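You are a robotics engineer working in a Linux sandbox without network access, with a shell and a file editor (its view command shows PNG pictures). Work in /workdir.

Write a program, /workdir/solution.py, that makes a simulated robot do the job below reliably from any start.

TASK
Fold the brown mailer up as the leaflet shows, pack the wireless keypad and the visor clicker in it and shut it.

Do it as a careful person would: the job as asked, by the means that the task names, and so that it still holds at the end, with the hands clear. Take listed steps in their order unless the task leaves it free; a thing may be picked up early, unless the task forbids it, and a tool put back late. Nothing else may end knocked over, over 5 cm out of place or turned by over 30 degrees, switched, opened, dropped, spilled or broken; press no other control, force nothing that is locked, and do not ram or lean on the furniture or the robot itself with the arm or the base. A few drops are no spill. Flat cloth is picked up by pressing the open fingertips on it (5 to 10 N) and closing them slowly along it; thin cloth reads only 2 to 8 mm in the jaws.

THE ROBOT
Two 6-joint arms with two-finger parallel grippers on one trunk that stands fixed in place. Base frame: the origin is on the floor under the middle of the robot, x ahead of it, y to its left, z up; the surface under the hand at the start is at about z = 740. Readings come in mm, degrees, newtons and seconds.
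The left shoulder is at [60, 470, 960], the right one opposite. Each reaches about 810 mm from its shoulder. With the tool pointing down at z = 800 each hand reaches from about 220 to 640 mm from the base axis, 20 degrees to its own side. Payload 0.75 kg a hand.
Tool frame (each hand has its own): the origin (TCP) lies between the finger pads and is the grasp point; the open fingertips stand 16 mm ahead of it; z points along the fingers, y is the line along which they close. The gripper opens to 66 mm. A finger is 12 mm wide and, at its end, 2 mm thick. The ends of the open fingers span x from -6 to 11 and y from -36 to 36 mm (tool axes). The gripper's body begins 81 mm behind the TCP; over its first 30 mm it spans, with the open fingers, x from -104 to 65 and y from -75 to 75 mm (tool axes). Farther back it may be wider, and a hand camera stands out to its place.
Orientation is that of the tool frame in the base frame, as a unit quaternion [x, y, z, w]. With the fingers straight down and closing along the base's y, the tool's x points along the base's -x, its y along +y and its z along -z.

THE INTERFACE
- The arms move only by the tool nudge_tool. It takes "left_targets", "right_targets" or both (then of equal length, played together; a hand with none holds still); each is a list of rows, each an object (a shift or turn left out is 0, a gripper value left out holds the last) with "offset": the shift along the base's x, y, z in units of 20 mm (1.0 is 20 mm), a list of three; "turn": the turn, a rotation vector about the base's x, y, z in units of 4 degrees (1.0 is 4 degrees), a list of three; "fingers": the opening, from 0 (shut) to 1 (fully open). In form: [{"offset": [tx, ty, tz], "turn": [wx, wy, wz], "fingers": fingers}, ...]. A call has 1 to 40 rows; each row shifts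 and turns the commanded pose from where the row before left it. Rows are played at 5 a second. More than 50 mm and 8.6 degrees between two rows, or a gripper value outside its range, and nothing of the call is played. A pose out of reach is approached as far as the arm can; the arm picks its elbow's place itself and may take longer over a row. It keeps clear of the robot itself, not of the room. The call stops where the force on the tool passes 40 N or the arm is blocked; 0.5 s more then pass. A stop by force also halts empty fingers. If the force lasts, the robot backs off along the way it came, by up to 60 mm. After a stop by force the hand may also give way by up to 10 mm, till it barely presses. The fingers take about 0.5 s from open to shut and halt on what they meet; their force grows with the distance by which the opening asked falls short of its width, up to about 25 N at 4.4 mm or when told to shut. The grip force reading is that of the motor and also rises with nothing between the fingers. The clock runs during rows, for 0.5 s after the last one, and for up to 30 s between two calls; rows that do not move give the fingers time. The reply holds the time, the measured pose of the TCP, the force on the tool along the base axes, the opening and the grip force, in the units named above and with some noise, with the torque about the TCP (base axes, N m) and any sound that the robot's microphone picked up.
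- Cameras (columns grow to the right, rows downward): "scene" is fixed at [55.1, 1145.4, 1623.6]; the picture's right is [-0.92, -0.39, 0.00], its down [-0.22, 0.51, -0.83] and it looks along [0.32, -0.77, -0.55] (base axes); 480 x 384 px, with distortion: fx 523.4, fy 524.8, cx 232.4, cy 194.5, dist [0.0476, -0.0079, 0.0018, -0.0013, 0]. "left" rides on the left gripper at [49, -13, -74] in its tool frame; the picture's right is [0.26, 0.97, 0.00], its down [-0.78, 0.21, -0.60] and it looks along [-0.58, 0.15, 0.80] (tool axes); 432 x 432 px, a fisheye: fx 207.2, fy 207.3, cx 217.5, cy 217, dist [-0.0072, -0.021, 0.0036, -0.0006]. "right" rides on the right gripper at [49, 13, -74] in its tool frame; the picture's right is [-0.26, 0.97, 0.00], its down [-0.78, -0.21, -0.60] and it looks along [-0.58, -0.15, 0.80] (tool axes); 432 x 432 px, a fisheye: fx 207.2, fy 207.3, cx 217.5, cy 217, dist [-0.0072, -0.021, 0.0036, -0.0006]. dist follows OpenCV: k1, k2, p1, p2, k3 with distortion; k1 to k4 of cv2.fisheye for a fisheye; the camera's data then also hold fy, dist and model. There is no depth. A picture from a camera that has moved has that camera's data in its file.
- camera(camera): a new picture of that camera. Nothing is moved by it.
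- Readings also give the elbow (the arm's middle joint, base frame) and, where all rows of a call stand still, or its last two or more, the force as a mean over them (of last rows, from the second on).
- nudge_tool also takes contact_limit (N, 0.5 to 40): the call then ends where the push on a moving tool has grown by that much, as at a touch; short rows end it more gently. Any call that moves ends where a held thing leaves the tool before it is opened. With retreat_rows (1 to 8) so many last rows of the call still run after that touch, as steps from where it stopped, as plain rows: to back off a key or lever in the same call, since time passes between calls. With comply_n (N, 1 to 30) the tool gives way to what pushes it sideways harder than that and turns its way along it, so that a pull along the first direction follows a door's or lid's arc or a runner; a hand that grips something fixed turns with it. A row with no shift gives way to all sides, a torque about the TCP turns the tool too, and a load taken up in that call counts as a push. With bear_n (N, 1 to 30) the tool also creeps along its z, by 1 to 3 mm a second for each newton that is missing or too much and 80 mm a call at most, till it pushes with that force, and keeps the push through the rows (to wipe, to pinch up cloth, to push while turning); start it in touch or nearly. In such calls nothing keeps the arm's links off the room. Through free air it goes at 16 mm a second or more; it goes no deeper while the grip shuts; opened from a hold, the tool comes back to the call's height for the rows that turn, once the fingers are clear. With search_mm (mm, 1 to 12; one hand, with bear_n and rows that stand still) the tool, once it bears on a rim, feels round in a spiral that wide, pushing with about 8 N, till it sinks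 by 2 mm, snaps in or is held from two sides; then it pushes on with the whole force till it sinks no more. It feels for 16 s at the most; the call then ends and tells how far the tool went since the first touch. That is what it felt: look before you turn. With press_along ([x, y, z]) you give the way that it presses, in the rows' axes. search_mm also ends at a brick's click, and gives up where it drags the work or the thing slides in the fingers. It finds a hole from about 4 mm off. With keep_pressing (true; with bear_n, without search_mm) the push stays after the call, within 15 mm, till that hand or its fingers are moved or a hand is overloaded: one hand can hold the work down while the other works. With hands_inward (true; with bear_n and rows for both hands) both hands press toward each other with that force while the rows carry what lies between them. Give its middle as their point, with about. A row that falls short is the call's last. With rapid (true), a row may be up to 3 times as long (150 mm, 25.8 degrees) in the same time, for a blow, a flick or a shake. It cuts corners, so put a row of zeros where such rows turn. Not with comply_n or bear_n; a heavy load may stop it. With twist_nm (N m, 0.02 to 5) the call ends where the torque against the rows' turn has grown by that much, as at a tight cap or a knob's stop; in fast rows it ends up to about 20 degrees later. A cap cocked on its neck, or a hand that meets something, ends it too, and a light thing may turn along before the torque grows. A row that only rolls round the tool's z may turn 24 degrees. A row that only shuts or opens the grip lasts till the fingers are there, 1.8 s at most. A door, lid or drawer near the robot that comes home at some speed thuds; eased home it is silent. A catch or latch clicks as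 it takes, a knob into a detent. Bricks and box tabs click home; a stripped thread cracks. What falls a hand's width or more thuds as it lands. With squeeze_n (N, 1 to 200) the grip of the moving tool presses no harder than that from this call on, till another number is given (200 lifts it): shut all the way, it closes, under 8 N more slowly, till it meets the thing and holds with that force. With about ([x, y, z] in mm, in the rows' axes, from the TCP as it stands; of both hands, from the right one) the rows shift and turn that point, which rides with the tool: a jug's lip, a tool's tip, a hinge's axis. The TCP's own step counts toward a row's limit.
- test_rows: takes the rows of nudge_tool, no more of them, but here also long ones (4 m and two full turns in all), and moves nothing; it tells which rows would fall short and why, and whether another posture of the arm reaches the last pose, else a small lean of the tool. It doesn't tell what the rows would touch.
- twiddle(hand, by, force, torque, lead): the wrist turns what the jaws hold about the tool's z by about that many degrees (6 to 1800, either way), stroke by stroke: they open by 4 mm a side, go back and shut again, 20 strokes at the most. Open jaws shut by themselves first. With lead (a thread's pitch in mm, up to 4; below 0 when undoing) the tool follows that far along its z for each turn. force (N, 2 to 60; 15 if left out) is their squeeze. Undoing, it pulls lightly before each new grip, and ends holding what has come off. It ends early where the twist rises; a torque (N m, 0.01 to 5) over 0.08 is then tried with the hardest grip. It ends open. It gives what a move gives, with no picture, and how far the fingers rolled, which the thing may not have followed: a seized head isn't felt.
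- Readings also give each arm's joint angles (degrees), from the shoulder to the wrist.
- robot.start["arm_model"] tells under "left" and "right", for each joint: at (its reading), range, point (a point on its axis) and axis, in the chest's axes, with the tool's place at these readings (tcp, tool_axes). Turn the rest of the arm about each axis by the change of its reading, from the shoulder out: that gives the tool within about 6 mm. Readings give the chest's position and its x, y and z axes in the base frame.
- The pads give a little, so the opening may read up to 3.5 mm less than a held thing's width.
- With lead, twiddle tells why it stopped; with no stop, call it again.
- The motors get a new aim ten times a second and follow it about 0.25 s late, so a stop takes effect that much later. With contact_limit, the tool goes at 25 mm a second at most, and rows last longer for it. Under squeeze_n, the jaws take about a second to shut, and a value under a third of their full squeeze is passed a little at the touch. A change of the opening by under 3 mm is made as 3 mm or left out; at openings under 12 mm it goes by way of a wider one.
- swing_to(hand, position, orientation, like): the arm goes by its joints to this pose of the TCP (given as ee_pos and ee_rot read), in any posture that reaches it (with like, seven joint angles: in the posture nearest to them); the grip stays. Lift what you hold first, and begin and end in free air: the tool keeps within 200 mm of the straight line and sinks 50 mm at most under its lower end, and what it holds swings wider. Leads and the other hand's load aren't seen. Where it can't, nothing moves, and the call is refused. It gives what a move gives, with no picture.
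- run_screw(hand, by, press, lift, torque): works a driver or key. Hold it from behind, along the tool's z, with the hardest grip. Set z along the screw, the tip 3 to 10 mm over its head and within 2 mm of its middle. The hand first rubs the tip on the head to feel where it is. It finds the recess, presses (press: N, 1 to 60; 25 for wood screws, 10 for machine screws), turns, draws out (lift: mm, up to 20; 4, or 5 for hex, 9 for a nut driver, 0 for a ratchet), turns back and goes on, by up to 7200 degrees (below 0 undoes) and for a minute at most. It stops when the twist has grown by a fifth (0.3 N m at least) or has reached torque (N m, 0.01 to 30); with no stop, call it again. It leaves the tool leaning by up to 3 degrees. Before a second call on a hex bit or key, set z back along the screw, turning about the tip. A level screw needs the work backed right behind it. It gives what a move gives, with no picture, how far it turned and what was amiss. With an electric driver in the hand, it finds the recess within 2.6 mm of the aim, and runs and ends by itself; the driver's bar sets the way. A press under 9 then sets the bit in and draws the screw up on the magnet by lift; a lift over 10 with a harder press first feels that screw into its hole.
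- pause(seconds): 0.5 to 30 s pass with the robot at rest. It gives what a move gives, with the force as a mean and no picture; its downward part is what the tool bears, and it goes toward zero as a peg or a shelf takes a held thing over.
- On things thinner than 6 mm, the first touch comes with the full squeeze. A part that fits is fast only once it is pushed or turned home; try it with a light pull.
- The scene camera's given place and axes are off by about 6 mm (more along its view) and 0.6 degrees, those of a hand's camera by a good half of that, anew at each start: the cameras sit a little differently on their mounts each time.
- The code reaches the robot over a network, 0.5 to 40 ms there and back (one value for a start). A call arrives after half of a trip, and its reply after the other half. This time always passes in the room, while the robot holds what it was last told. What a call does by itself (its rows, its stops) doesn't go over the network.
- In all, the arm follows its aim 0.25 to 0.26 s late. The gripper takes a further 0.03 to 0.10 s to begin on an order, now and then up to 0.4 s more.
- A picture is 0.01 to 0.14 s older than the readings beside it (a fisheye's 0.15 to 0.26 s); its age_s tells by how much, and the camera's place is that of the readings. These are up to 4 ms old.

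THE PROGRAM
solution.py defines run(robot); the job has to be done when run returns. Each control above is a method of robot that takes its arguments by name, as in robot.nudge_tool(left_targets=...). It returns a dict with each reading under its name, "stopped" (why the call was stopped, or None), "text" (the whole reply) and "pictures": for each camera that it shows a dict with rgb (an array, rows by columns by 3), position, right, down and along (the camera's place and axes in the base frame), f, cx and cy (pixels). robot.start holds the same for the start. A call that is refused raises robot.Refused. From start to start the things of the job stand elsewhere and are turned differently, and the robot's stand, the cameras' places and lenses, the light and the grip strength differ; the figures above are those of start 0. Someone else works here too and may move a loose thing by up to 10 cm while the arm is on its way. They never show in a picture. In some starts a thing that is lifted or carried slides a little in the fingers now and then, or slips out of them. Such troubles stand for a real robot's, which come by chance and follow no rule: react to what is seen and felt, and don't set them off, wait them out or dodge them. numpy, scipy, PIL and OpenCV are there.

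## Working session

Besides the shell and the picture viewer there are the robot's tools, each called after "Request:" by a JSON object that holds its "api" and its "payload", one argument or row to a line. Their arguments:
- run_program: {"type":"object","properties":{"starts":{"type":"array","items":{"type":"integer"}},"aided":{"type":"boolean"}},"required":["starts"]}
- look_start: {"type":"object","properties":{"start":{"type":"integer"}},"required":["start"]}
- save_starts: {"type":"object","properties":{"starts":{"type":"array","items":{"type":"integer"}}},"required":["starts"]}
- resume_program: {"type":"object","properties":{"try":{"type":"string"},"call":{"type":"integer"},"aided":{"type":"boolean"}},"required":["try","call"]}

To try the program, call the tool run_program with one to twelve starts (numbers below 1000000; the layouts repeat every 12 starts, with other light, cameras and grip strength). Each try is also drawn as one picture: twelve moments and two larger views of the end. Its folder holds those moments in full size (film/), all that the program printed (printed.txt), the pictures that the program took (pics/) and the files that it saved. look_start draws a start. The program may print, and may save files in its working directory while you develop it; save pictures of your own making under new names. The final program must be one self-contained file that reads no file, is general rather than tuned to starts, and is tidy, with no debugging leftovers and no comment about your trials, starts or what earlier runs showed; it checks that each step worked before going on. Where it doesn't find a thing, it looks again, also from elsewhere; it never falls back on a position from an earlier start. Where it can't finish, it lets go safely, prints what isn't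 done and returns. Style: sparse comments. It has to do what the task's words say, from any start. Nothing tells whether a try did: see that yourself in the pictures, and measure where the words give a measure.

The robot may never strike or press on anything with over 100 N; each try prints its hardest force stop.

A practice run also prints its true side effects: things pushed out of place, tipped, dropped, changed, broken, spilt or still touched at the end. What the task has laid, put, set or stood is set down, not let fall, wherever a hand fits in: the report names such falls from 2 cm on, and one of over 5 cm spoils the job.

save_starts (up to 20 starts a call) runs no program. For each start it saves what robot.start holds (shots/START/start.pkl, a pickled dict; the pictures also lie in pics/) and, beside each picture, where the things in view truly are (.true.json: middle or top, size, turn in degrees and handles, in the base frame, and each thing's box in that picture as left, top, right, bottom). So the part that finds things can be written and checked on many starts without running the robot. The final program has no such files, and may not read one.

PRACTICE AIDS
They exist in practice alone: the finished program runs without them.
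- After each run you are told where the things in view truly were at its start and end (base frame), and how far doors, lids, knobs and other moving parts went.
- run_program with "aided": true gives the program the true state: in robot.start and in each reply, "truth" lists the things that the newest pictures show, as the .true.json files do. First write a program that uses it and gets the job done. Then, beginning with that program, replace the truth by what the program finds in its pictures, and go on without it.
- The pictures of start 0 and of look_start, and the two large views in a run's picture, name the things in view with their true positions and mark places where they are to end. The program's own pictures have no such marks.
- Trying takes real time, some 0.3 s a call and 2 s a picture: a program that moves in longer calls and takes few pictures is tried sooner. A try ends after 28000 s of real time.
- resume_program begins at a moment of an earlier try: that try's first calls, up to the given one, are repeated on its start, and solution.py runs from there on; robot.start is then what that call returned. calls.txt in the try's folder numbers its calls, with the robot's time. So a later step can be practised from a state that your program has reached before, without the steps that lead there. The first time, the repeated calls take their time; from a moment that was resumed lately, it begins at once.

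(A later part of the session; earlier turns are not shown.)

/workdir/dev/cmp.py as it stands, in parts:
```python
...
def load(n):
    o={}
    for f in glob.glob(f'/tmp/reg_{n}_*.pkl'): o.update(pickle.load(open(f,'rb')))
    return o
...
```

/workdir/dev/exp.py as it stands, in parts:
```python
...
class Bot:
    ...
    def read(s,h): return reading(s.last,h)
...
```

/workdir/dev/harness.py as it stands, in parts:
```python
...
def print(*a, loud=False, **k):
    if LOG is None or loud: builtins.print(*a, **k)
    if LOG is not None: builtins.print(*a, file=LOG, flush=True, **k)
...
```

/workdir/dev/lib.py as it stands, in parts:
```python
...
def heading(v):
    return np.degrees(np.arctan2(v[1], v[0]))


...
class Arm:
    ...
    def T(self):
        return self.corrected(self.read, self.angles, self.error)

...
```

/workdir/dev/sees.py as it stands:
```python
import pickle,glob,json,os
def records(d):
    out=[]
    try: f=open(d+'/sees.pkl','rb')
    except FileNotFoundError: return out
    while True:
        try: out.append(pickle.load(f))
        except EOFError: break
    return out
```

View /workdir/v/a.png

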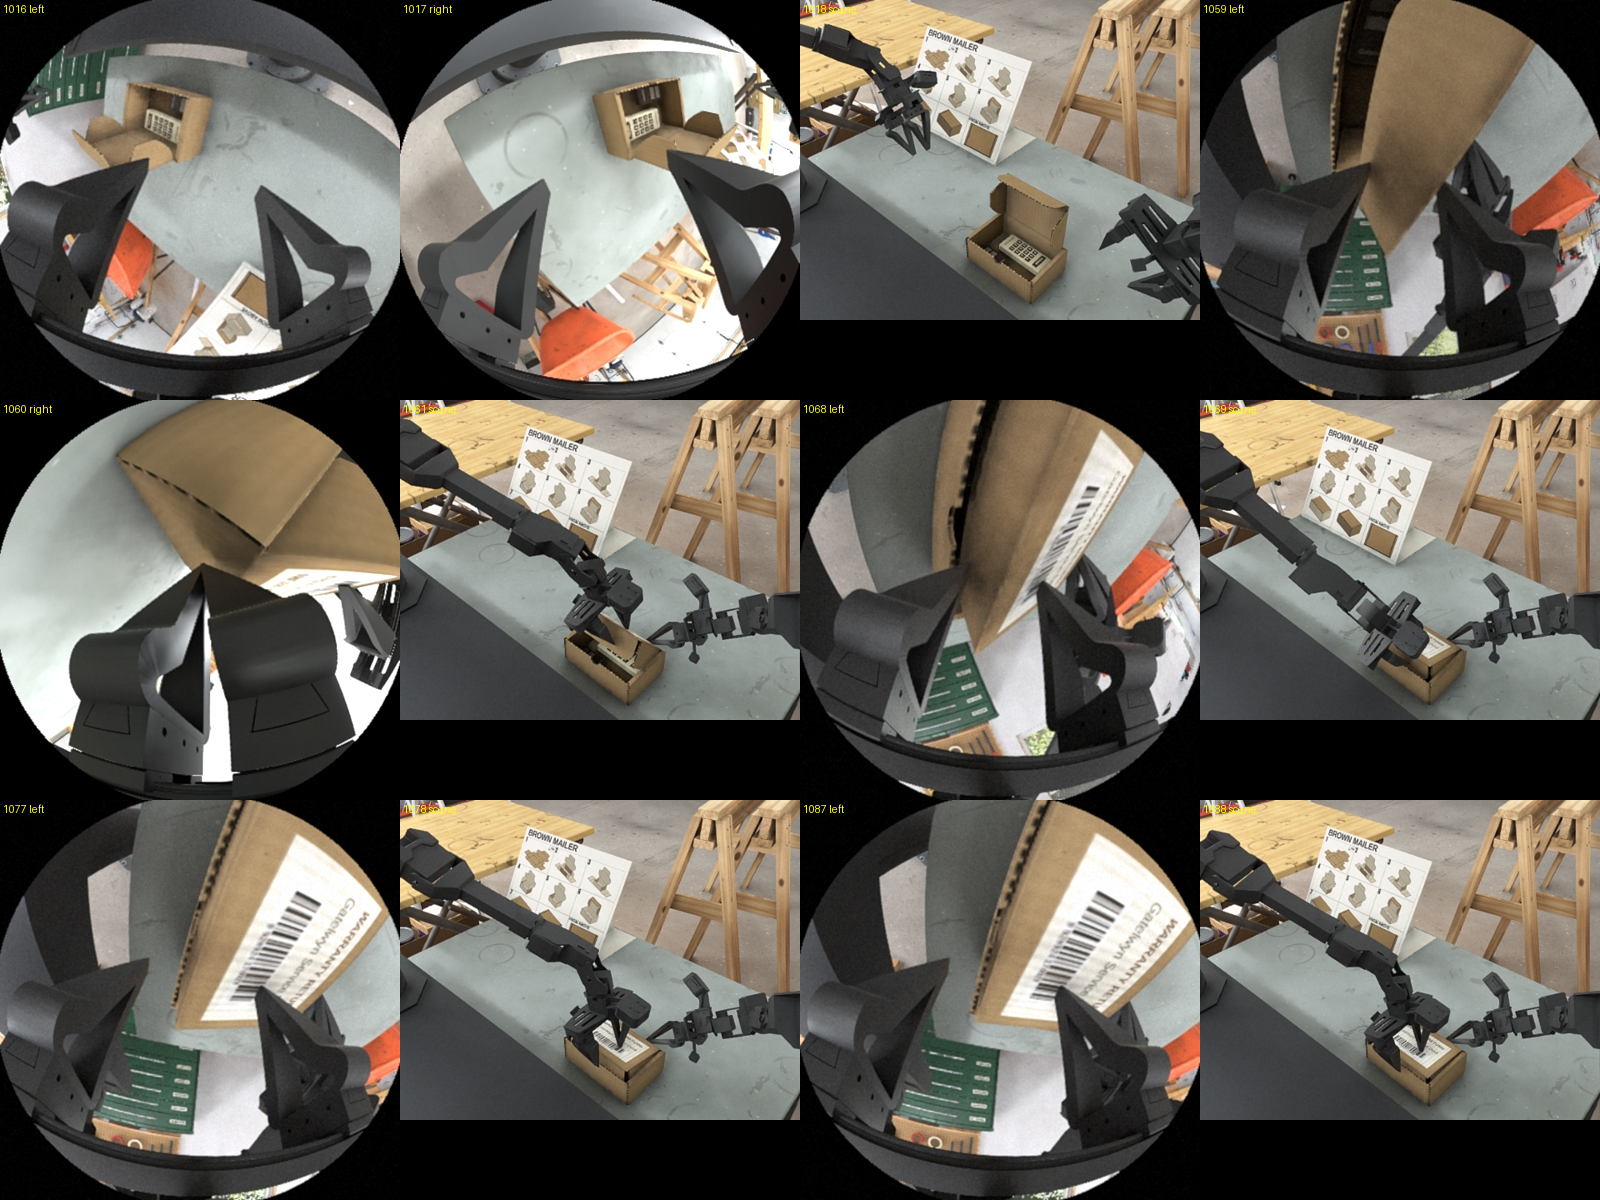

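```bash
cd /workdir; cat src/l_fold.py; grep -h -B1 -A1 "hooked" runs/08[28]_start*/log.txt | grep -v "^--" | cut -c1-90 | paste - - - | sed 's/| r tip.*\t/ /; s/| l tip.*\t/ /' | cut -c1-190
```

```text
# ------------------------------------------------------ folding the walls

CREEP = 8  # seconds for which a crease is held so that it keeps more of its bend


class Builder(Mover):
    """Steps two to five of the leaflet."""

    def __init__(self, hands):
        super().__init__(hands)
        self.bending, self.done, self.strokes = (), set(), Counter()
        self.clicks = {}  # how many had been heard before each side wall was rolled

    def wait(self, seconds):
        self.hands.wait(seconds)

    def stays(self, name, good, least):
        """Whether a crease keeps enough of its bend; less will do once it has had three strokes."""
        return self.angle(name) >= (good if self.strokes[self.named(name)] < 3 else least)

    def begin(self, hand, *creases):
        """Notes which creases a hand is about to bend, and brings the mailer back if it has drifted."""
        self.employ(hand)
        self.bending = [self.named(name) for name in creases]
        for _ in range(2):
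            if self.astray(self.spot) and self.angle("lid") < 13:
                self.park(*HANDS)
                try:
                    self.move_to(self.spot)
                except Trouble as trouble:
                    print("The mailer stays where it is:", trouble)
                    break
        self.employ(hand)

    def move_to(self, target):
        """Slides the mailer, by a finished side wall if it has one."""
        H = self.hands
        if not self.locked:
            self.slide([between(self.M, target, t) for t in np.linspace(0, 1, 17)])
            return self.see()

        def grip(tilt, slant):
            return tip_at(np.array([85.0, -12, 44]), rot(1, tilt) @ rot(0, slant) @ lean(0, 180, -90))

        hand = min(self.locked, key=lambda h: SIDE[h] * self.M[1, 3])
        self.employ(hand)
        T = grip(*self.choose(hand, stances((0,), (12, 20, 28)), lambda *s: [(grip(*s), {})], 40.0))
        self.reach(hand, shifted(T, 30 * UP), 15 * UP, 40.0)
        self.go(hand, [T])
        if 6 < H.grip(hand, 0.0) < 16:
            H.joint_path(hand, [target @ inv(self.M) @ self.placed(T)])
            self.M = target
            self.go(hand, [shifted(T, 2 * UP), T])
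            H.settle(hand, 1.5, 2)
        H.grip(hand, 40.0)
        self.go(hand, [shifted(T, 55 * UP)])
        self.see()

    def lift(self, stroke, creases, high):
        """Hooks a flap up till it stays off the table. Returns whether it does."""
        for lowest in (-4, 1, -0.5, 2):  # a finger that has sunk beside the table may catch on its edge
            self.hook(*stroke, lowest)
            self.see(*creases)
            if high():
                return True
            if self.astray(self.spot, 14, 4.5):
                raise Trouble("the mailer has slipped")
        return False

    def back_wall(self):
        H, hand, creases = self.hands, "right", ("back", "right back ear")
        self.begin(hand, *creases)
        if not self.stays("back", 70, 60):
            self.hold(55, -30, 43, 89, 38)
            self.see()
            if self.angle("back") < 5.5 and not self.lift(BACK_HOOK, creases, lambda: self.angle("back") > 5.5):
                raise Trouble("the back wall does not lift")
            self.strokes["back"] += 1
            first = max(self.angle("back") - 20, 0)
            T, z = fork_pose(first, 66, 146, 44), 0.0
            self.reach(hand, shifted(T, 0 if first else 9 * UP), (25, 0, 0) if first else 40 * UP, 66.0)
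            if not first:
                H.touch(hand)
                z = max(self.fingertip(hand, -UP)[2], -3) + 1.5
            self.go(hand, [shifted(T, (z + 1) * UP)] + [shifted(fork_pose(first, 66, x, 44), z * UP) for x in (140, 72)], 5)
            for low, high, opening in ((first + 10, 70, 66), (70, 112, 9), (112, 130, 30)):
                H[hand].opening, angles = opening, np.linspace(low, high, 7)
                self.go(hand, [fork_pose(a, opening) for a in angles], 8, [arc_point(0, (0, 1, 0), a + 90, a / 18) for a in angles])
            self.wait(CREEP)
            T = fork_pose(75, 30)
            self.go(hand, [fork_pose(a, 30) for a in (115, 100, 85)] + [T, shifted(T, (0, 12, 0)), shifted(T, (80, 15, 35))])
            self.angles["back"] = 73.0
            self.see(*creases)
            self.let_go(self.holder)
        if not self.stays("back", 70, 60):
            raise Trouble("the back wall does not stay up")

    def front_wall(self):
        hand, crease, way, stance = "right", (60, -HALF_Y, 0), (0, -1, 0), (-11, -90)
        creases = "front", "left front ear", "right front ear"
        self.begin(hand, *creases)
        if self.angle("front") < 14:
            self.hold(-50, -8, 43, -9, 228)
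            self.see()
            if not self.lift(FRONT_HOOK, ["front"], lambda: self.angle("front") > 14):
                raise Trouble("the front wall does not lift")
            self.let_go(self.holder)

        def opening(angle):
            return float(np.interp(angle, (100, 130), (66, 30)))

        def shove(angle):
            return shove_pose(crease, way, stance, angle, WALL, min(16, angle / 2.5), 14, opening(angle))

        if not self.stays("front", 88, 76):
            self.begin(hand, *creases)
            self.hold(-15, 33, 30, 37, 140)
            self.see("front")
            self.strokes["front"] += 1
            forth, back = np.linspace(max(self.angle("front"), 20), 160, 22), np.arange(160, 69, -10)
            self.reach(hand, shifted(shove(forth[0]), (0, -9, 0)), 30 * UP, 66.0)
            self.go(hand, [shove(a) for a in forth], 8, [arc_point(0, way, a + 90, min(a / 20, 6)) for a in forth],
                    [opening(a) for a in forth])
            self.wait(CREEP)
            self.go(hand, [shove(a) for a in back] + [hook_pose(crease, way, stance, 75, 85, pitch=15)], 8, None,
                    [opening(a) for a in back] + [66])
            self.angles.update(zip(creases, (95.0, -40.0, -40.0)))
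            self.park(*HANDS)
            self.see(*creases, "back")
        if not self.stays("front", 88, 76):
            raise Trouble("the front wall does not stay up")

    def ear(self, name):
        hand, now = self.worker, self.mirrored(self.angles)

        def push(angle, *change):
            return ear_pose({**now, name: angle}, name, change)

        def face(angle):
            return unfold(np.eye(4), {**now, name: angle})[name][:3, 2]

        def plan(*change):
            return ([(shifted(push(first, *change), back - 7 * face(first)), {})]
                    + [(push(a, *change), {name: a}) for a in (first, 50, 100, 142)])

        first = self.angle(name)
        back = np.array([18, 0, 28]) - 3 * face(first)
        change = self.choose(hand, stances((0, -8, -16, 8, -24), (0, -10, 10), (0, -20, 20, -45)), plan, 0.0, [name], 1.0)
        self.reach(hand, shifted(push(first, *change), -7 * face(first)), back)
        angles = np.linspace(first, 142, 18)
        self.go(hand, [push(a, *change) for a in angles], 8, [face(a) * max(a, 0) / 45 for a in angles])
        self.wait(CREEP)
        self.go(hand, [push(a, *change) for a in np.linspace(142, 65, 8)] + [shifted(push(65, *change), (25, 0, 25))])
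        self.angles[self.named(name)] = 84.0
        self.see(*EARS, name.split()[1])

    def ears(self, hand):
        self.park(*HANDS)
        self.begin(hand, *EARS, "back", "front")
        for name in EARS:
            if self.angle(name) < 78:
                self.hold_middle()
                self.ear(name)
            if self.angle(name) < 70:
                raise Trouble(f"the {self.named(name)} does not stay in")

    def hold_middle(self):
        if not self.hands[self.holder].holding:
            self.hold(*((-23, -9, 11, 53, 143) if self.locked else (-18, -15, 24, 0, 177)), 20)
            self.see()

    def hold_wall(self):
        self.bear(self.holder, tip_at(np.array([-76.0, 0, 66]), lean(45, 0, -90)), 12, (-10, 0, 15))

    @property
    def side(self):
        return [self.angle(name) for name in SIDE_CREASES]

    def curl_stance(self, rows, r):
        def plan(*stance):
            return [(curl_pose(*row, r, *stance), side_angles(row)) for row in rows]

        return self.choose(self.worker, stances((0, 10, -10), (90, -90)), plan, 0.0, SIDE_CREASES, 1.0)

    def raise_side(self):
        """Lifts the side's flap and bends it up at its foot."""
        hand = self.worker
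        if edge_height(self.side) < 14 and not self.lift(SIDE_HOOK, SIDE_CREASES, lambda: edge_height(self.side) > 14):
            raise Trouble(f"the {hand} side wall does not lift")
        first = np.interp(edge_height(self.side), [edge_height(row) for row in RAISE[:3]], (0, 1, 2))
        rows = [row_at(RAISE, u) for u in np.linspace(first + 0.2, 4, 16)]
        stance = self.curl_stance(rows[::5], None)
        T = curl_pose(*self.side, 30, None, *stance)
        self.reach(hand, shifted(T, (9, 0, -2)), (12, 0, 30))
        self.go(hand, [T] + [curl_pose(*row, None, *stance) for row in rows], 6)
        self.wait(4)
        poses = [curl_pose(*row_at(RAISE, u), None, *stance) for u in np.linspace(4, 1.7, 8)]
        self.go(hand, poses + [shifted(poses[-1], (25, 0, 0))])
        self.angles.update(self.mirrored(side_angles((48, 4, 15))))
        self.see(*SIDE_CREASES, closely=True)

    def curl_side(self):
        """Bends the narrow top of the side wall, which would else stay straight."""
        H, hand = self.hands, self.worker
        stance = self.curl_stance(CURL, 15)
        self.reach(hand, shifted(curl_pose(*self.side, 48, 15, *stance), -6 * inner_face(self.side)), (45, 0, 10))
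        rows = [row_at(CURL, u) for u in np.linspace(np.clip((self.side[0] - 50) / 40, 0.1, 1), 4, 17)]
        forces = [inner_face(row) * (4 if i < 4 else 9) for i, row in enumerate(rows)]
        self.go(hand, [curl_pose(*row, 15, *stance) for row in rows], 4, forces)
        self.snap('curl')  # DEV
        self.wait(CREEP)
        T = self.planned(H[hand].target)
        self.go(hand, [shifted(T, (12, 0, 12)), shifted(T, (60, 0, 25))], 5)
        self.angles.update(self.mirrored(side_angles((50, 34, 12))))
        self.done.add(hand + " top")
        self.park(*HANDS)
        self.see(*SIDE_CREASES, "back", "front", closely=True)

    def hold_upright(self):
        """Holds the mailer by its far back ear, which also pulls the back wall upright."""
        H, hand, R, first = self.hands, self.holder, lean(58, 15, 0), self.angle("back")
        T = ear_press_pose(first, R)
        self.reach(hand, shifted(T, 6 * UP), (-10, 0, 25))
        H.touch(hand)
        sunk = (at(self.planned(H[hand].T), TIP) - at(T, TIP))[2] * UP
        poses = [shifted(ear_press_pose(a, R), sunk) for a in np.linspace(first, 82.5, 8)]
        self.go(hand, poses, 4, [-f * UP for f in np.linspace(6, 12, 8)])
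        self.angles.update(self.mirrored({"back": 85.5, "left back ear": 70.0}))
        for _ in range(4):
            self.see("back", "left back ear")
            if 83 < self.angle("back") < 90:
                break
            self.pull_ear(np.clip(86.5 - self.angle("back"), -4, 5))
        if self.angle("back") < 79:
            raise Trouble("the back wall does not come upright")

    def pull_ear(self, degrees):
        """Moves the hand on the ear on round the back wall's crease."""
        T = self.planned(self.hands[self.holder].target)
        self.go(self.holder, [shifted(T, np.cross((np.radians(degrees), 0, 0), at(T, TIP) - (0, HALF_Y, 0)))], 4, [-12 * UP])

    def roll_side(self):
        """Rolls the inner wall over the ears and brings it against the outer one."""
        hand, (rise, top, inner) = self.worker, self.side
        if top + inner < 85:
            first = min(np.interp(sum(self.side) + 15, ROLL[:, :3].sum(1), np.arange(len(ROLL))), 1.9)
            steps = [roll_pose(*self.side, 14, 40)] + [roll_pose(*row_at(ROLL, u)) for u in np.linspace(first, 5, 18)[1:]]
            back = -28 * inner_face(self.side) + 15 * UP
        else:  # a wall that has sprung back is first pushed upright from outside
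            steps = [(shove_pose((HALF_X, -8, 0), (1, 0, 0), (12, -90), a, WALL + 6, 12 + (90 - a) / 7, 12), 66.0)
                     for a in np.linspace(rise - 9, 92, 8)]
            steps += [roll_pose(*row) for row in np.linspace((90, top, inner - 8, 12, -3), ROLL[-1], 7)]
            back = -50 * steps[0][0][:3, 2]
            if not self.locked:
                self.pull_ear(9)
        poses, openings = zip(*steps)
        self.reach(hand, shifted(poses[0], 0.3 * back), 0.7 * back, openings[0])
        self.go(hand, poses, 6, None, openings)
        self.angles.update(self.mirrored(side_angles((90, 72, 108))))
        if not self.locked and top + inner < 85:
            self.pull_ear(7.5)  # the near back ear must be well down for the wall to close over it
        self.wait(CREEP)
        self.snap('u5')  # DEV
        T, wide, openings = poses[-1], openings[-1], np.linspace(openings[-1], 11, 7)[1:]
        out = T[:3, 1] * np.sign(T[0, 1])
        self.go(hand, [shifted(T, out * (wide - o) / 2) for o in openings], 3, [-4 * UP] * 6, openings)

    def seat_side(self, clicks):
        """Pinches the wall flat and strokes it downward till its tabs click into their slots."""
        H, hand = self.hands, self.worker
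        for _ in range(3):
            width = H.grip(hand, 0.0)
            self.snap('close')  # DEV
            if not 11.5 < width < 25:
                break
            H.grip(hand, width + 7)
            T = self.planned(H[hand].T)
            self.go(hand, [shifted(T, (0, 0, max(18 - at(T, TIP)[2], -9)))], 3, [-3 * UP])
        T = self.planned(H[hand].T)
        for share, squeeze in ((0.4, 10), (0.7, 15), (0.7, 200)):
            if H.clicks == clicks and width < 25:
                if squeeze == 15 and not self.locked:
                    H.grip(hand, width + 7)
                    self.pull_ear(4)
                H.grip(hand, 0.0, squeeze_n=squeeze)
                self.go(hand, [shifted(T, share * (7 - at(T, TIP)[2]) * UP)], 3, [(-2, 0, -min(squeeze, 17))])
                self.wait(1)
                self.snap(f'S{squeeze}')  # DEV
                H.press(hand, 0)
        H.grip(hand, min(width + 32, 66), squeeze_n=200)
        self.go(hand, [shifted(T, 70 * UP)])

    def pinch_side(self):
        """Takes a side wall that is rolled in already between the fingers."""
        T = tip_at(np.array([HALF_X - 4, -8, 30]), rot(0, 12) @ lean(0, 180, -90))
        if not self.locked:
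            self.pull_ear(5)
        self.reach(self.worker, shifted(T, (-8, 0, 45)), 15 * UP, 66.0)
        self.go(self.worker, [shifted(T, (-8, 0, 0))])
        self.go(self.worker, [T], 2, None, [20.0])

    def side_wall(self, hand):
        H = self.hands
        if self.locked and self.angles[hand + " outer"] < 33:
            self.ears(hand)  # holding the mailer by an ear turns that out, where it would jam the wall
        self.begin(hand, *SIDE_CREASES, "back")
        if hand not in self.locked:
            for _ in range(3):
                if self.side[0] < 33:
                    self.hold_middle()
                    self.raise_side()
            if self.side[0] < 33:
                raise Trouble(f"the {hand} side wall does not stay up")
            if hand + " top" not in self.done:
                if self.locked:
                    self.park(self.holder)
                self.hold_wall() if self.locked else self.hold_middle()
                self.curl_side()
            self.hold_wall() if self.locked else self.hold_upright()
            clicks = self.clicks.setdefault(hand, H.clicks)
            self.roll_side() if sum(self.side) < 225 else self.pinch_side()
            self.seat_side(clicks)
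            if H.clicks > clicks:
                self.angles.update(self.mirrored(side_angles((90, 82, 98))))
            self.see(*SIDE_CREASES, closely=H.clicks == clicks, unsure=H.clicks == clicks)
            if H.clicks == clicks or self.side[0] < 66:
                raise Trouble(f"the {hand} side wall does not lock")
            self.locked += (hand,)
        self.bear(hand, tip_at(np.array([76.0, 0, 67]), lean(45, 180, 90)), 15, (10, 0, 15))
        H.press(hand, 27)
        self.wait(1)
        self.angles.update(self.mirrored({**side_angles((90, 93, 87)), **dict.fromkeys(EARS, 90.0), "back": 88.5, "front": 88.5}))
        self.park(*HANDS)
        self.see()
  hook z -0.6 in -0.9 up -15.7 3.6	[588] hooked: Rinner=2 Rtop=11  [593] lift: box=395,-38,-92 Rbe=85 | saw Router=4 Rtop=3 Rinner=1 0.71  
  hook z -0.5 in -4.8 up -18.4 3.6	[608] hooked: box=396,-38,-92 Rinner=11 Router=23 Rtop=27  [613] lift: Rinner=3 Router=4 Rtop=12 | saw Router=8 Rtop=4 Rinner=2 0.72  
  hook z -4.0 in -1.5 up -14.2 0.0	[838] hooked: front=89 Linner=14 Louter=24 Ltop=18  [843] lift: Linner=2 Louter=5 Ltop=5 | saw Louter=6 Ltop=1 Linner=3 0.72  
  hook z 0.8 in -1.6 up -16.7 3.6	[477] hooked: front=89 Rinner=12 Rtop=0  [482] lift:  | saw Router=1 Rtop=5 Rinner=3 0.81  
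  hook z 0.7 in -4.6 up -19.2 3.6	[498] hooked: box=415,-47,-94 Rinner=29 Router=23 Rtop=11  [503] lift: Rinner=13 Router=4 Rtop=1 | saw Router=6 Rtop=6 Rinner=4 0.80  
  hook z -4.0 in -0.8 up -15.0 0.0	[725] hooked: box=408,-49,-93 front=89 Linner=14 Louter=22 Ltop=21  [730] lift: Linner=2 Louter=5 Ltop=6 | saw Louter=5 Ltop=3 Linner=-1 0.71  
  hook z -0.0 in -1.9 up -14.7 3.6	[524] hooked: Rfe=86 Rinner=13 Rtop=-2  [529] lift:  | saw Router=1 Rtop=4 Rinner=3 0.79 OFF Louter=8/0 
  hook z 0.2 in -3.1 up -16.2 3.6	[540] hooked: box=373,12,-91 Rinner=30 Router=22 Rtop=10  [545] lift: Rinner=14 Router=4 Rtop=0 | saw Router=6 Rtop=3 Rinner=4 0.79 OFF Louter=9/0 
  hook z -4.0 in -0.4 up -13.0 0.0	[705] hooked: Linner=14 Louter=24 Ltop=17  [710] lift: Linner=2 Louter=5 Ltop=4 | saw Louter=9 Ltop=-1 Linner=-2 0.65  
  hook z 1.2 in 0.0 up -14.8 3.6	[523] hooked: box=390,-25,-87 Rinner=9 Rtop=3  [528] lift:  | saw Router=2 Rtop=3 Rinner=4 0.67  
  hook z 1.0 in -3.6 up -18.1 3.6	[542] hooked: Rinner=24 Router=23 Rtop=15  [547] lift: Rinner=10 Router=4 Rtop=4 | saw Router=7 Rtop=4 Rinner=4 0.67  
  hook z 1.3 in -0.1 up -12.9 3.6	[810] hooked: box=384,-24,-91 Linner=11 Louter=29 Ltop=14  [815] lift: box=383,-24,-91 Linner=1 Louter=7 Ltop=3 | saw Louter=9 Ltop=0 Linner=-0 0.75 
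  hook z 1.0 in -0.0 up -13.8 3.6	[468] hooked: Rinner=15 Router=26 Rtop=15  [473] lift: box=394,-26,-90 Rinner=4 Router=5 Rtop=4 | saw Router=8 Rtop=2 Rinner=-0 0.74 
  hook z 1.1 in -0.1 up -16.0 3.6	[607] hooked: Linner=9 Ltop=3  [612] lift:  | saw Louter=3 Ltop=2 Linner=3 0.74  
  hook z 1.1 in -3.2 up -17.1 3.6	[623] hooked: back=88 Lbe=77 Linner=25 Louter=21 Ltop=17  [628] lift: Linner=10 Louter=3 Ltop=4 | saw Louter=5 Ltop=5 Linner=4 0.74  
  hook z 0.4 in -0.1 up -13.2 3.6	[470] hooked: Rtop=7  [475] lift:  | saw Router=1 Rtop=2 Rinner=1 0.59  
  hook z 0.4 in -1.1 up -15.2 3.6	[491] hooked: Lbe=82 Rinner=11 Router=26 Rtop=22  [496] lift: Rinner=2 Router=5 Rtop=8 | saw Router=7 Rtop=3 Rinner=2 0.58  
  hook z 1.7 in 0.2 up -12.9 3.6	[660] hooked: Linner=1 Ltop=9 Rinner=86 Rtop=94  [665] lift:  | saw Louter=2 Ltop=3 Linner=3 0.75  
  hook z 1.9 in -1.6 up -15.4 3.6	[681] hooked: Linner=12 Louter=22 Ltop=26  [686] lift: Linner=3 Louter=4 Ltop=10 | saw Louter=5 Ltop=5 Linner=4 0.76  
  hook z 1.3 in 0.7 up -12.7 3.6	[474] hooked: Rinner=5 Rtop=6  [479] lift:  | saw Router=1 Rtop=2 Rinner=3 0.76  
  hook z 1.2 in -2.1 up -15.3 3.6	[490] hooked: Rinner=17 Router=24 Rtop=20  [495] lift: Rinner=6 Router=4 Rtop=7 | saw Router=6 Rtop=4 Rinner=5 0.77  
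  hook z 0.6 in -0.7 up -13.8 3.6	[653] hooked: Linner=9 Ltop=1  [658] lift:  | saw Louter=6 Ltop=-1 Linner=-2 0.72 OFF Louter=6/0 
  hook z 0.3 in -2.5 up -16.3 3.6	[670] hooked: box=394,-26,-92 Linner=24 Louter=23 Ltop=13  [675] lift: Linner=10 Louter=4 Ltop=2 | saw Louter=11 Ltop=-0 Linner=-3 0.74 OFF Louter=11
  hook z 0.3 in 0.2 up -11.4 3.6	[429] hooked: Rinner=13 Router=24 Rtop=20  [434] lift: Rinner=1 Router=5 Rtop=6 | saw Router=9 Rtop=0 Rinner=-2 0.79  
  hook z 0.9 in -0.3 up -15.4 3.6	[578] hooked: box=389,-11,-93 Linner=1 Ltop=11 Rinner=86 Rtop=94  [583] lift:  | saw Louter=3 Ltop=5 Linner=3 0.74  
  hook z 0.9 in -4.5 up -19.2 3.6	[595] hooked: Linner=11 Louter=20 Ltop=30  [600] lift: Lbe=75 Linner=2 Louter=3 Ltop=12 lid=0 | saw Louter=6 Ltop=5 Linner=2 0.75  
  hook z -0.7 in -1.8 up -16.7 3.6	[435] hooked: Rinner=13 Rtop=-2  [440] lift:  | saw Router=-0 Rtop=3 Rinner=8 0.74  
  hook z -0.6 in -4.4 up -18.9 3.6	[457] hooked: Rinner=29 Router=23 Rtop=10  [462] lift: Rinner=14 Router=4 Rtop=0 | saw Router=4 Rtop=2 Rinner=11 0.73  
  hook z -0.7 in -0.4 up -14.5 3.6	[616] hooked: Linner=4 Ltop=2  [621] lift:  | saw Louter=1 Ltop=2 Linner=0 0.81  
  hook z -0.8 in -0.7 up -14.9 3.6	[636] hooked: Linner=19 Louter=25 Ltop=16  [641] lift: Linner=6 Louter=5 Ltop=3 | saw Louter=5 Ltop=7 Linner=1 0.82  
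  hook z -0.7 in -0.8 up -15.0 3.6	[544] hooked: Rinner=4 Rtop=9  [549] lift:  | saw Router=3 Rtop=4 Rinner=2 0.77  
  hook z -0.7 in -5.0 up -17.6 3.6	[561] hooked: Rinner=14 Router=22 Rtop=24  [566] lift: Rinner=5 Router=4 Rtop=10 | saw Router=8 Rtop=4 Rinner=2 0.77  
  hook z -4.0 in -1.8 up -13.9 0.0	[732] hooked: box=401,-29,-91 Linner=13 Louter=25 Ltop=17  [737] lift: Linner=2 Louter=5 Ltop=5 | saw Louter=7 Ltop=1 Linner=2 0.64  
  hook z 1.7 in -0.1 up -12.7 3.6	[1293] hooked: Rinner=-1 Router=1 Rtop=-1  [1298] lift:  | saw Router=0 Rtop=-1 Rinner=2 0.71  
  hook z 1.7 in -0.3 up -12.3 3.6	[1313] hooked: box=378,-38,-91 Rinner=0 Rtop=0  [1318] lift:  | saw Router=2 Rtop=-3 Rinner=1 0.73  
  hook z 1.7 in 0.0 up -12.4 3.6	[1331] hooked: Rfe=87 Rinner=7 Router=0 Rtop=3  [1336] lift:  | saw Router=1 Rtop=0 Rinner=7 0.74  
  hook z 1.7 in -1.4 up -15.4 3.6	[1352] hooked: Rinner=20 Router=25 Rtop=15  [1357] lift: Rinner=8 Router=5 Rtop=4 | saw Router=4 Rtop=2 Rinner=10 0.72  
  hook z 1.2 in 0.0 up -13.5 3.6	[1561] hooked: box=375,-30,-89 Linner=2 Ltop=8  [1566] lift:  | saw Louter=2 Ltop=3 Linner=2 0.65  
  hook z 1.1 in -2.3 up -16.0 3.6	[1581] hooked: box=374,-30,-89 front=89 Linner=12 Louter=23 Ltop=24  [1586] lift: Linner=3 Louter=4 Ltop=9 | saw Louter=7 Ltop=4 Linner=2 0.64  
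  hook z 1.9 in -1.5 up -15.5 3.6	[381] hooked: Rinner=11 Router=0 Rtop=-1  [386] lift:  | saw Router=-1 Rtop=4 Rinner=5 0.66 OFF front=122/88 
  hook z 1.9 in -3.0 up -15.8 3.6	[397] hooked: Rinner=26 Router=24 Rtop=11  [402] lift: Rinner=12 Router=4 Rtop=1 | saw Router=4 Rtop=5 Rinner=6 0.67 OFF front=122/88
  hook z 1.3 in -6.0 up -21.6 3.6	[557] hooked:   [562] lift:  | saw Louter=1 Ltop=-2 Linner=-1 0.71  
  hook z 1.4 in 0.2 up -13.1 3.6	[573] hooked: Linner=2 Ltop=10  [578] lift:  | saw Louter=3 Ltop=3 Linner=3 0.74  
  hook z 1.1 in -3.5 up -18.2 3.6	[591] hooked: front=89 Linner=12 Louter=23 Ltop=27  [596] lift: Linner=3 Louter=4 Ltop=11 | saw Louter=7 Ltop=5 Linner=4 0.73  
  hook z 0.4 in -0.7 up -12.5 3.6	[426] hooked: box=382,-30,-94 Rinner=5 Rtop=7  [431] lift:  | saw Router=1 Rtop=6 Rinner=1 0.83  
  hook z 0.4 in -3.4 up -16.2 3.6	[447] hooked: Rinner=15 Router=23 Rtop=22  [452] lift: Lfe=84 Rinner=6 Router=4 Rtop=8 | saw Router=5 Rtop=9 Rinner=0 0.85  
  hook z 1.8 in -0.8 up -14.5 3.6	[632] hooked: Linner=-1 Louter=1 Ltop=-1  [637] lift:  | saw Louter=1 Ltop=-2 Linner=-1 0.73  
  hook z 2.0 in -0.8 up -15.7 3.6	[651] hooked: Linner=5 Louter=0 Ltop=6  [656] lift:  | saw Louter=1 Ltop=4 Linner=4 0.75  
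  hook z 1.9 in -3.8 up -17.1 3.6	[667] hooked: box=387,-32,-94 front=89 Linner=17 Louter=22 Ltop=22  [672] lift: Linner=6 Louter=4 Ltop=8 | saw Louter=4 Ltop=7 Linner=4 0.74  
  hook z 0.7 in -0.9 up -16.0 3.6	[437] hooked: Rinner=13  [442] lift:  | saw Router=2 Rtop=5 Rinner=3 0.77  
  hook z 0.7 in -5.5 up -18.8 3.6	[453] hooked: Rinner=29 Router=21 Rtop=12  [458] lift: Rinner=14 Router=3 Rtop=2 | saw Router=6 Rtop=5 Rinner=3 0.76  
  hook z -4.0 in -0.2 up -13.4 0.0	[638] hooked: box=399,-30,-91 Linner=14 Louter=22 Ltop=24  [643] lift: Linner=1 Louter=5 Ltop=8 | saw Louter=6 Ltop=3 Linner=1 0.73  
  hook z 0.8 in 0.4 up -12.3 3.6	[614] hooked: box=396,12,-93 Rinner=11 Router=29 Rtop=14  [619] lift: Rinner=2 Router=7 Rtop=4 | saw Router=9 Rtop=-2 Rinner=-3 0.72  
  hook z 0.7 in -4.3 up -17.3 3.6	[757] hooked: Rinner=10 Router=31 Rtop=13  [762] lift: Rinner=2 Router=8 Rtop=4 | saw Router=10 Rtop=-3 Rinner=1 0.76  
  hook z -0.8 in -0.3 up -13.9 3.6	[425] hooked: Lbe=83 Rinner=5 Rtop=7  [430] lift:  | saw Router=1 Rtop=4 Rinner=5 0.74 OFF lid=6/-0 
  hook z -1.0 in -4.0 up -17.1 3.6	[442] hooked: Rinner=16 Router=21 Rtop=23  [447] lift: Rinner=6 Router=3 Rtop=9 | saw Router=4 Rtop=6 Rinner=6 0.75 OFF lid=6/-0 
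  hook z -0.4 in -0.3 up -15.0 3.6	[595] hooked: box=393,-30,-94 Linner=3 Ltop=10 Rinner=86 Rtop=94  [600] lift:  | saw Louter=4 Ltop=1 Linner=2 0.72  
  hook z -0.5 in -4.5 up -19.5 3.6	[614] hooked: back=86 Lbe=70 Linner=15 Louter=18 Ltop=31  [619] lift: back=88 Linner=4 Louter=2 Ltop=11 | saw Louter=4 Ltop=4 Linner=7 0.73  
  hook z -0.3 in -1.0 up -14.5 3.6	[542] hooked: Rinner=21 Router=20 Rtop=20  [547] lift: Rinner=6 Router=4 Rtop=5 | saw Router=7 Rtop=3 Rinner=1 0.73  
  hook z -4.0 in -1.9 up -14.3 0.0	[713] hooked: box=402,-25,-90 Linner=12 Louter=22 Ltop=23 Rinner=86 Rtop=94  [718] lift: Linner=2 Louter=4 Ltop=7 | saw Louter=5 Ltop=3 Linner=3 0.66  
  hook z 1.1 in -1.3 up -14.8 3.6	[477] hooked: Rinner=3 Rtop=10  [482] lift:  | saw Router=2 Rtop=5 Rinner=4 0.74  
  hook z 1.0 in -6.0 up -20.2 3.6	[641] hooked:   [646] lift:  | saw Louter=0 Ltop=-1 Linner=-0 0.67 OFF Lbe=88/73 
  hook z 1.0 in 0.1 up -14.6 3.6	[660] hooked: Linner=3 Ltop=9  [665] lift:  | saw Louter=3 Ltop=3 Linner=1 0.70 OFF Lbe=87/73 
  hook z 0.8 in -3.2 up -18.0 3.6	[681] hooked: box=400,-29,-92 back=87 Linner=14 Louter=21 Ltop=27  [686] lift: back=88 Lbe=74 Linner=4 Louter=3 Ltop=10 | saw Louter=6 Ltop=5 Linner=2 0.69 
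  hook z 1.0 in -0.4 up -14.3 3.6	[450] hooked: Rinner=5 Rtop=7  [455] lift:  | saw Router=1 Rtop=4 Rinner=5 0.69  
  hook z 0.7 in -3.4 up -17.0 3.6	[467] hooked: Rinner=18 Router=22 Rtop=22  [472] lift: Rinner=7 Router=4 Rtop=8 | saw Router=5 Rtop=5 Rinner=6 0.67  
  hook z 0.7 in -2.1 up -16.5 3.6	[635] hooked: box=389,-24,-91 Linner=-1 Louter=1 Ltop=-1  [640] lift:  | saw Louter=2 Ltop=-2 Linner=-2 0.67 OFF Lbe=89/70 
  hook z 0.6 in -1.3 up -16.3 3.6	[653] hooked: Linner=0  [658] lift:  | saw Louter=1 Ltop=-1 Linner=-2 0.69 OFF Lbe=88/70 
  hook z 0.5 in -1.7 up -17.2 3.6	[672] hooked: box=389,-25,-91 Linner=13 Louter=0 Ltop=0  [677] lift:  | saw Louter=1 Ltop=3 Linner=5 0.68 OFF Lbe=87/70 
  hook z 0.7 in -3.8 up -19.4 3.6	[690] hooked: back=87 Lbe=71 Linner=33 Louter=19 Ltop=13  [695] lift: back=88 front=89 Linner=14 Louter=3 Ltop=0 | saw Louter=4 Ltop=3 Linner=6 0.68
  hook z 0.4 in -0.5 up -15.2 3.6	[448] hooked: Rinner=6 Rtop=7  [453] lift:  | saw Router=1 Rtop=6 Rinner=4 0.77  
  hook z 0.1 in -4.4 up -17.9 3.6	[466] hooked: Rinner=18 Router=22 Rtop=22  [471] lift: Rinner=7 Router=4 Rtop=8 | saw Router=4 Rtop=7 Rinner=5 0.76  
  hook z -4.0 in -1.2 up -14.2 0.0	[659] hooked: front=89 Linner=15 Louter=21 Ltop=22  [664] lift: Linner=4 Louter=4 Ltop=7 | saw Louter=6 Ltop=3 Linner=3 0.66  
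  hook z -0.2 in -0.3 up -12.9 3.6	[459] hooked: box=390,-22,-91 Rinner=12 Rtop=0  [464] lift:  | saw Router=-0 Rtop=4 Rinner=5 0.78 OFF lid=5/-0 
  hook z -0.1 in -1.9 up -16.0 3.6	[478] hooked: box=390,-23,-91 Rinner=28 Router=23 Rtop=11  [483] lift: box=391,-23,-91 Rinner=13 Router=4 Rtop=1 | saw Router=4 Rtop=5 Rinner=8 0.78 
  hook z -1.4 in -6.0 up -19.5 3.6	[634] hooked:   [639] lift:  | saw Louter=-0 Ltop=1 Linner=1 0.75 OFF Lbe=92/68 
  hook z -1.3 in -6.0 up -19.4 3.6	[654] hooked:   [659] lift:  | saw Louter=0 Ltop=-1 Linner=0 0.73 OFF Lbe=92/68 
  hook z -1.3 in -0.9 up -13.9 3.6	[672] hooked: Linner=1 Ltop=10  [677] lift:  | saw Louter=4 Ltop=2 Linner=1 0.76 OFF Lbe=92/68 
  hook z -1.5 in -3.9 up -16.9 3.6	[690] hooked: back=86 front=89 Lbe=69 Linner=13 Louter=18 Ltop=32  [695] lift: back=88 Linner=2 Louter=2 Ltop=12 | saw Louter=5 Ltop=5 Linner=3 0.74 OFF Lb
  hook z 0.3 in 0.4 up -14.2 3.6	[412] hooked: Rinner=7 Rtop=5  [417] lift:  | saw Router=1 Rtop=5 Rinner=4 0.74  
  hook z 0.2 in -2.7 up -16.7 3.6	[433] hooked: Rinner=21 Router=21 Rtop=19  [438] lift: Rinner=8 Router=4 Rtop=6 | saw Router=5 Rtop=6 Rinner=5 0.74  
  hook z 1.3 in 0.1 up -14.0 3.6	[586] hooked: Linner=9 Ltop=2 Rtop=94  [591] lift:  | saw Louter=2 Ltop=3 Linner=3 0.76  
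  hook z 1.3 in -3.2 up -16.5 3.6	[602] hooked: back=86 Lbe=70 Linner=27 Louter=20 Ltop=17  [607] lift: back=88 Linner=10 Louter=3 Ltop=3 | saw Louter=4 Ltop=6 Linner=4 0.77  
```

```bash
cd /workdir; cat dev/off.py; head -30 runs/088_start223/log.txt | cut -c1-160; grep -h "^spot" runs/08[028]_start*/log.txt | sort | uniq -c | tr '\n' ';'
```

```text
import sys;sys.path.insert(0,'/workdir/dev')
exec(open('/workdir/dev/lib.py').read());exec(open('/workdir/dev/harness.py').read())
class Fake:
    start=pickle.load(open('/workdir/shots/55/start.pkl','rb'));Refused=Exception
H=Hands(Fake);W=Folder(H);W.M=on_table(370,-25,-90)
for h in HANDS: H[h].goal=PARK.copy()
def put(h,T,opening=0):
    H[h].goal=H[h].solve(W.placed(T),3);H[h].opening=opening;assert H[h].goal is not None
def detail(h,steps,opening=0,touch=()):
    room=W.room(h)
    for T,st in steps:
        q=H[h].solve(W.placed(T),3)
        if q is None: print(st,'unreachable',H[h].postures(W.placed(T))[:1]);continue
        P=arm_parts(H[h],q,opening);F=W.frames(**st)
        g={n:(gap_to(P[:2],at(F[n],CARD_POINTS[n])),gap_to(P[2:],at(F[n],CARD_POINTS[n]))) for n in PANELS}
        print({ABBR(k):round(v) for k,v in st.items()},'room %.0f'%room(P),'q',q.round(),' '.join(f'{ABBR(n)}:{a:.0f}/{b:.0f}' for n,(a,b) in g.items() if min(a,b)<14))
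def rank(h,options,plan,opening=0,touch=(),n=8):
    room=W.room(h);r=sorted([(W.rate(h,plan(o),opening,touch,room),i,o) for i,o in enumerate(options)],key=lambda t:(-t[0],t[1]))
    print(h,' '.join(f'{o}:{g:.0f}' for g,i,o in r[:n]));return r[0][2]
from itertools import product
from scipy.optimize import differential_evolution as de
W.M=on_table(378,-25,-90)
def hold_pose(x,y,t,hd,ro,z=3.): return tip_against(np.array([x,y,z]),-UP,lean(t,hd,ro))
def design(bounds,make,holder='left',it=20,pop=8,cost=lambda v:0,cap=16):
    """make(v) -> (holder pose, holder touch, [(steps, opening, touch)...])"""
    h=OTHER[holder]
    def score(v,show=False):
        T,ht,strokes=make(v);H[h].goal=PARK;g=30
        if T is not None:
            states=[(T,st) for steps,_,_ in strokes for _,st in steps]
            g=W.rate(holder,states,0,ht)
            if show: detail(holder,[states[0],states[-1]])
            if g<-50: return 100
            put(holder,T)
        else: H[holder].goal=PARK
        for steps,w,touch in strokes:
            g=min(g,W.rate(h,steps,w,touch))
            if show: detail(h,steps,w)
        return -max(min(g,cap+.1*(g-cap)),-90)+cost(v)
    r=de(score,bounds,maxiter=it,popsize=pop,seed=1,polish=False,tol=0);print('best',r.x.round(),round(-r.fun,1));score(r.x,True);return r.x
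def load(path,cls=None):
    global H,W
    R,H,W=begin(Fake,path,quiet=False,cls=cls);return W
def here(h,opening=None):
    detail(h,[(W.planned(H[h].target),{})],H[h].opening if opening is None else opening)
/workdir/runs/088_start223
calibrated [312.8   5.2 -84.7] 0.3 26
item clicker [430.2 253.3 108.3] 0.92
item keypad [ 526.8 -282.8 -144.8] 0.79
MARK 0 call 72 t 128 cpu 20
spot [386.  20.] -95.0
blank [313.3   4.9] -84.5 scene 282 0.95
item clicker [430.2 253.5 108.5] 0.92
item clicker [429.2 253.5 108.9] 0.96
aside clicker (458, 292, 60) (180, 0, 0)
item keypad [ 527.9 -282.9 -144.8] 0.88
item keypad [ 528.2 -283.2 -144.7] 0.96
aside keypad (542, -284, 0) (0, 0, 0)
blank [313.3   5. ] -84.6 scene 282 0.95
item clicker [ 460.   291.2 -121. ] 0.96
item keypad [ 544.4 -286.6   -0.3] 0.86
slide [-125.    0.    3.] [ 70. -10.   3.] (1, 0)
  slid [array([-0.3,  0.8, -0.6]), array([ 0.5, -0.4, -0.2])]
blank [386.3  19. ] -93.6 scene 292 0.96
item clicker [ 459.7  291.4 -121. ] 0.97
item keypad [ 544.3 -287.    -0.7] 0.86
[174] make_room: box=388,19,-93 Ltop=1 | saw  0.77  
MARK 1 call 174 t 331 cpu 46
[186] back_wall: box=389,17,-93 | saw  0.75  
Trying to raise the back wall: the right arm cannot reach
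   ^ at 195 ['back_wall', 'lift', 'hook', 'go', 'joint_path']
[198] failed:  | r tip [97.5 80.1  5.9] aim [99.  79.9  6.1] F [-8.9 25.2 -0.5] w 66.2
[207] recover:  | saw back=2 Rbe=3 0.72  
[216] recover:  | saw back=1 Rbe=2 0.76  
[227] back_wall:  | saw  0.74  
      2 spot [370.   8.] -91.0;      2 spot [374.   8.] -91.0;      7 spot [374. -34.] -89.0;      2 spot [378. -40.] -89.0;      2 spot [382. -10.] -91.0;      1 spot [386.  20.] -95.0;     17 spot [386. -22.] -91.0;      5 spot [390. -28.] -91.0;      1 spot [390. -34.] -91.0;      2 spot [390. -40.] -91.0;      7 spot [402. -22.] -93.0;      1 spot [402. -46.] -93.0;
```

```bash
cd /workdir; cat > dev/t41.py <<'E'
from vis import *
import pickle
rows=[]
for d in sorted(glob.glob('/workdir/runs/08[028]_start*')):
    L=open(d+'/log.txt').read();m=re.search(r'MARK 0 call (\d+)',L)
    if not m: continue
    C=pickle.load(open(f'{d}/m/{m[1]}.pkl','rb'));s=int(d.split('start')[1]);T=C['obstacles']['leaflet'];tb=C['world']['table']
    (cx,cy),(w,h),a=cv2.minAreaRect(np.float32(tb))
    rows.append((s%12,s,np.round(T[:2,3]),round(heading(T[:,0])),'table',round(cx),round(cy),sorted((round(w),round(h))),round((a+22)%45-22),'area',round(ConvexHull(tb).volume/1e4),re.search(r'spot.*',L)[0]))
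for r in sorted(rows,key=lambda r:r[:2]): print(*r)
E
python3 dev/t41.py
```

```text
0 120 [660. 364.] -90 table 476 78 [552, 1012] 0 area 51 spot [386. -22.] -91.0
0 132 [660. 400.] -92 table 562 84 [424, 1064] 7 area 38 spot [402. -22.] -93.0
0 132 [660. 392.] -92 table 565 82 [411, 1054] 5 area 37 spot [402. -22.] -93.0
1 121 [940.  -4.] -136 table 609 -76 [554, 1021] 0 area 50 spot [390. -40.] -91.0
1 133 [956.  12.] -135 table 608 -76 [554, 1018] 0 area 51 spot [390. -40.] -91.0
2 122 [924.  16.] -134 table 592 -68 [557, 1021] 1 area 50 spot [390. -28.] -91.0
2 134 [944.   4.] -138 table 626 -82 [511, 1126] 16 area 47 spot [402. -46.] -93.0
2 218 [924.  12.] -134 table 595 -67 [557, 1010] 1 area 50 spot [390. -28.] -91.0
2 266 [924.  12.] -134 table 595 -71 [559, 1009] 0 area 50 spot [390. -28.] -91.0
3 123 [796. -76.] -135 table 469 -145 [552, 1013] 0 area 44 spot [370.   8.] -91.0
3 135 [800. -76.] -135 table 458 -156 [552, 1044] 0 area 48 spot [374.   8.] -91.0
4 124 [664. 496.] -88 table 482 176 [548, 1016] 0 area 52 spot [386. -22.] -91.0
4 136 [664. 468.] -90 table 482 178 [548, 1012] 0 area 51 spot [386. -22.] -91.0
5 125 [656. 468.] -90 table 474 178 [548, 1012] 0 area 51 spot [386. -22.] -91.0
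5 137 [656. 468.] -90 table 476 178 [552, 1012] 0 area 51 spot [386. -22.] -91.0
5 233 [664. 472.] -93 table 476 138 [560, 1092] 0 area 55 spot [386. -22.] -91.0
6 126 [660. 476.] -90 table 486 185 [553, 1015] 1 area 51 spot [386. -22.] -91.0
6 138 [660. 472.] -88 table 484 185 [553, 1015] 1 area 51 spot [386. -22.] -91.0
6 210 [656. 472.] -88 table 483 182 [552, 1011] 1 area 51 spot [386. -22.] -91.0
7 127 [660. 356.] -88 table 472 74 [552, 1012] 0 area 51 spot [386. -22.] -91.0
7 139 [664. 356.] -90 table 476 75 [550, 1016] -1 area 51 spot [386. -22.] -91.0
7 223 [ 244. -268.] -44 table 398 70 [716, 1028] 0 area 66 spot [386.  20.] -95.0
7 247 [680. 356.] -92 table 477 77 [559, 1029] -1 area 53 spot [386. -22.] -91.0
8 128 [648. 568.] -88 table 476 278 [552, 1012] 0 area 51 spot [382. -10.] -91.0
8 140 [656. 576.] -90 table 474 281 [552, 1016] 0 area 51 spot [382. -10.] -91.0
9 129 [656. 368.] -88 table 477 78 [549, 1021] 1 area 50 spot [386. -22.] -91.0
9 141 [664. 396.] -88 table 476 76 [560, 1024] 0 area 50 spot [386. -22.] -91.0
9 225 [656. 368.] -90 table 475 80 [554, 1019] 0 area 52 spot [386. -22.] -91.0
9 285 [656. 368.] -90 table 475 81 [554, 1017] 0 area 52 spot [386. -22.] -91.0
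10 130 [936.  -4.] -135 table 598 -76 [557, 1015] 0 area 50 spot [390. -34.] -91.0
10 142 [936.  -4.] -135 table 600 -75 [559, 1011] 0 area 51 spot [390. -28.] -91.0
10 226 [944. -12.] -135 table 601 -74 [560, 1013] 0 area 51 spot [390. -28.] -91.0
11 131 [560. 416.] -90 table 402 126 [508, 1012] 0 area 47 spot [378. -40.] -89.0
11 143 [560. 416.] -92 table 399 128 [522, 1017] 0 area 49 spot [374. -34.] -89.0
11 143 [560. 416.] -92 table 392 124 [545, 1033] 3 area 51 spot [374. -34.] -89.0
11 299 [560. 416.] -90 table 400 126 [520, 1012] 0 area 48 spot [378. -40.] -89.0
```

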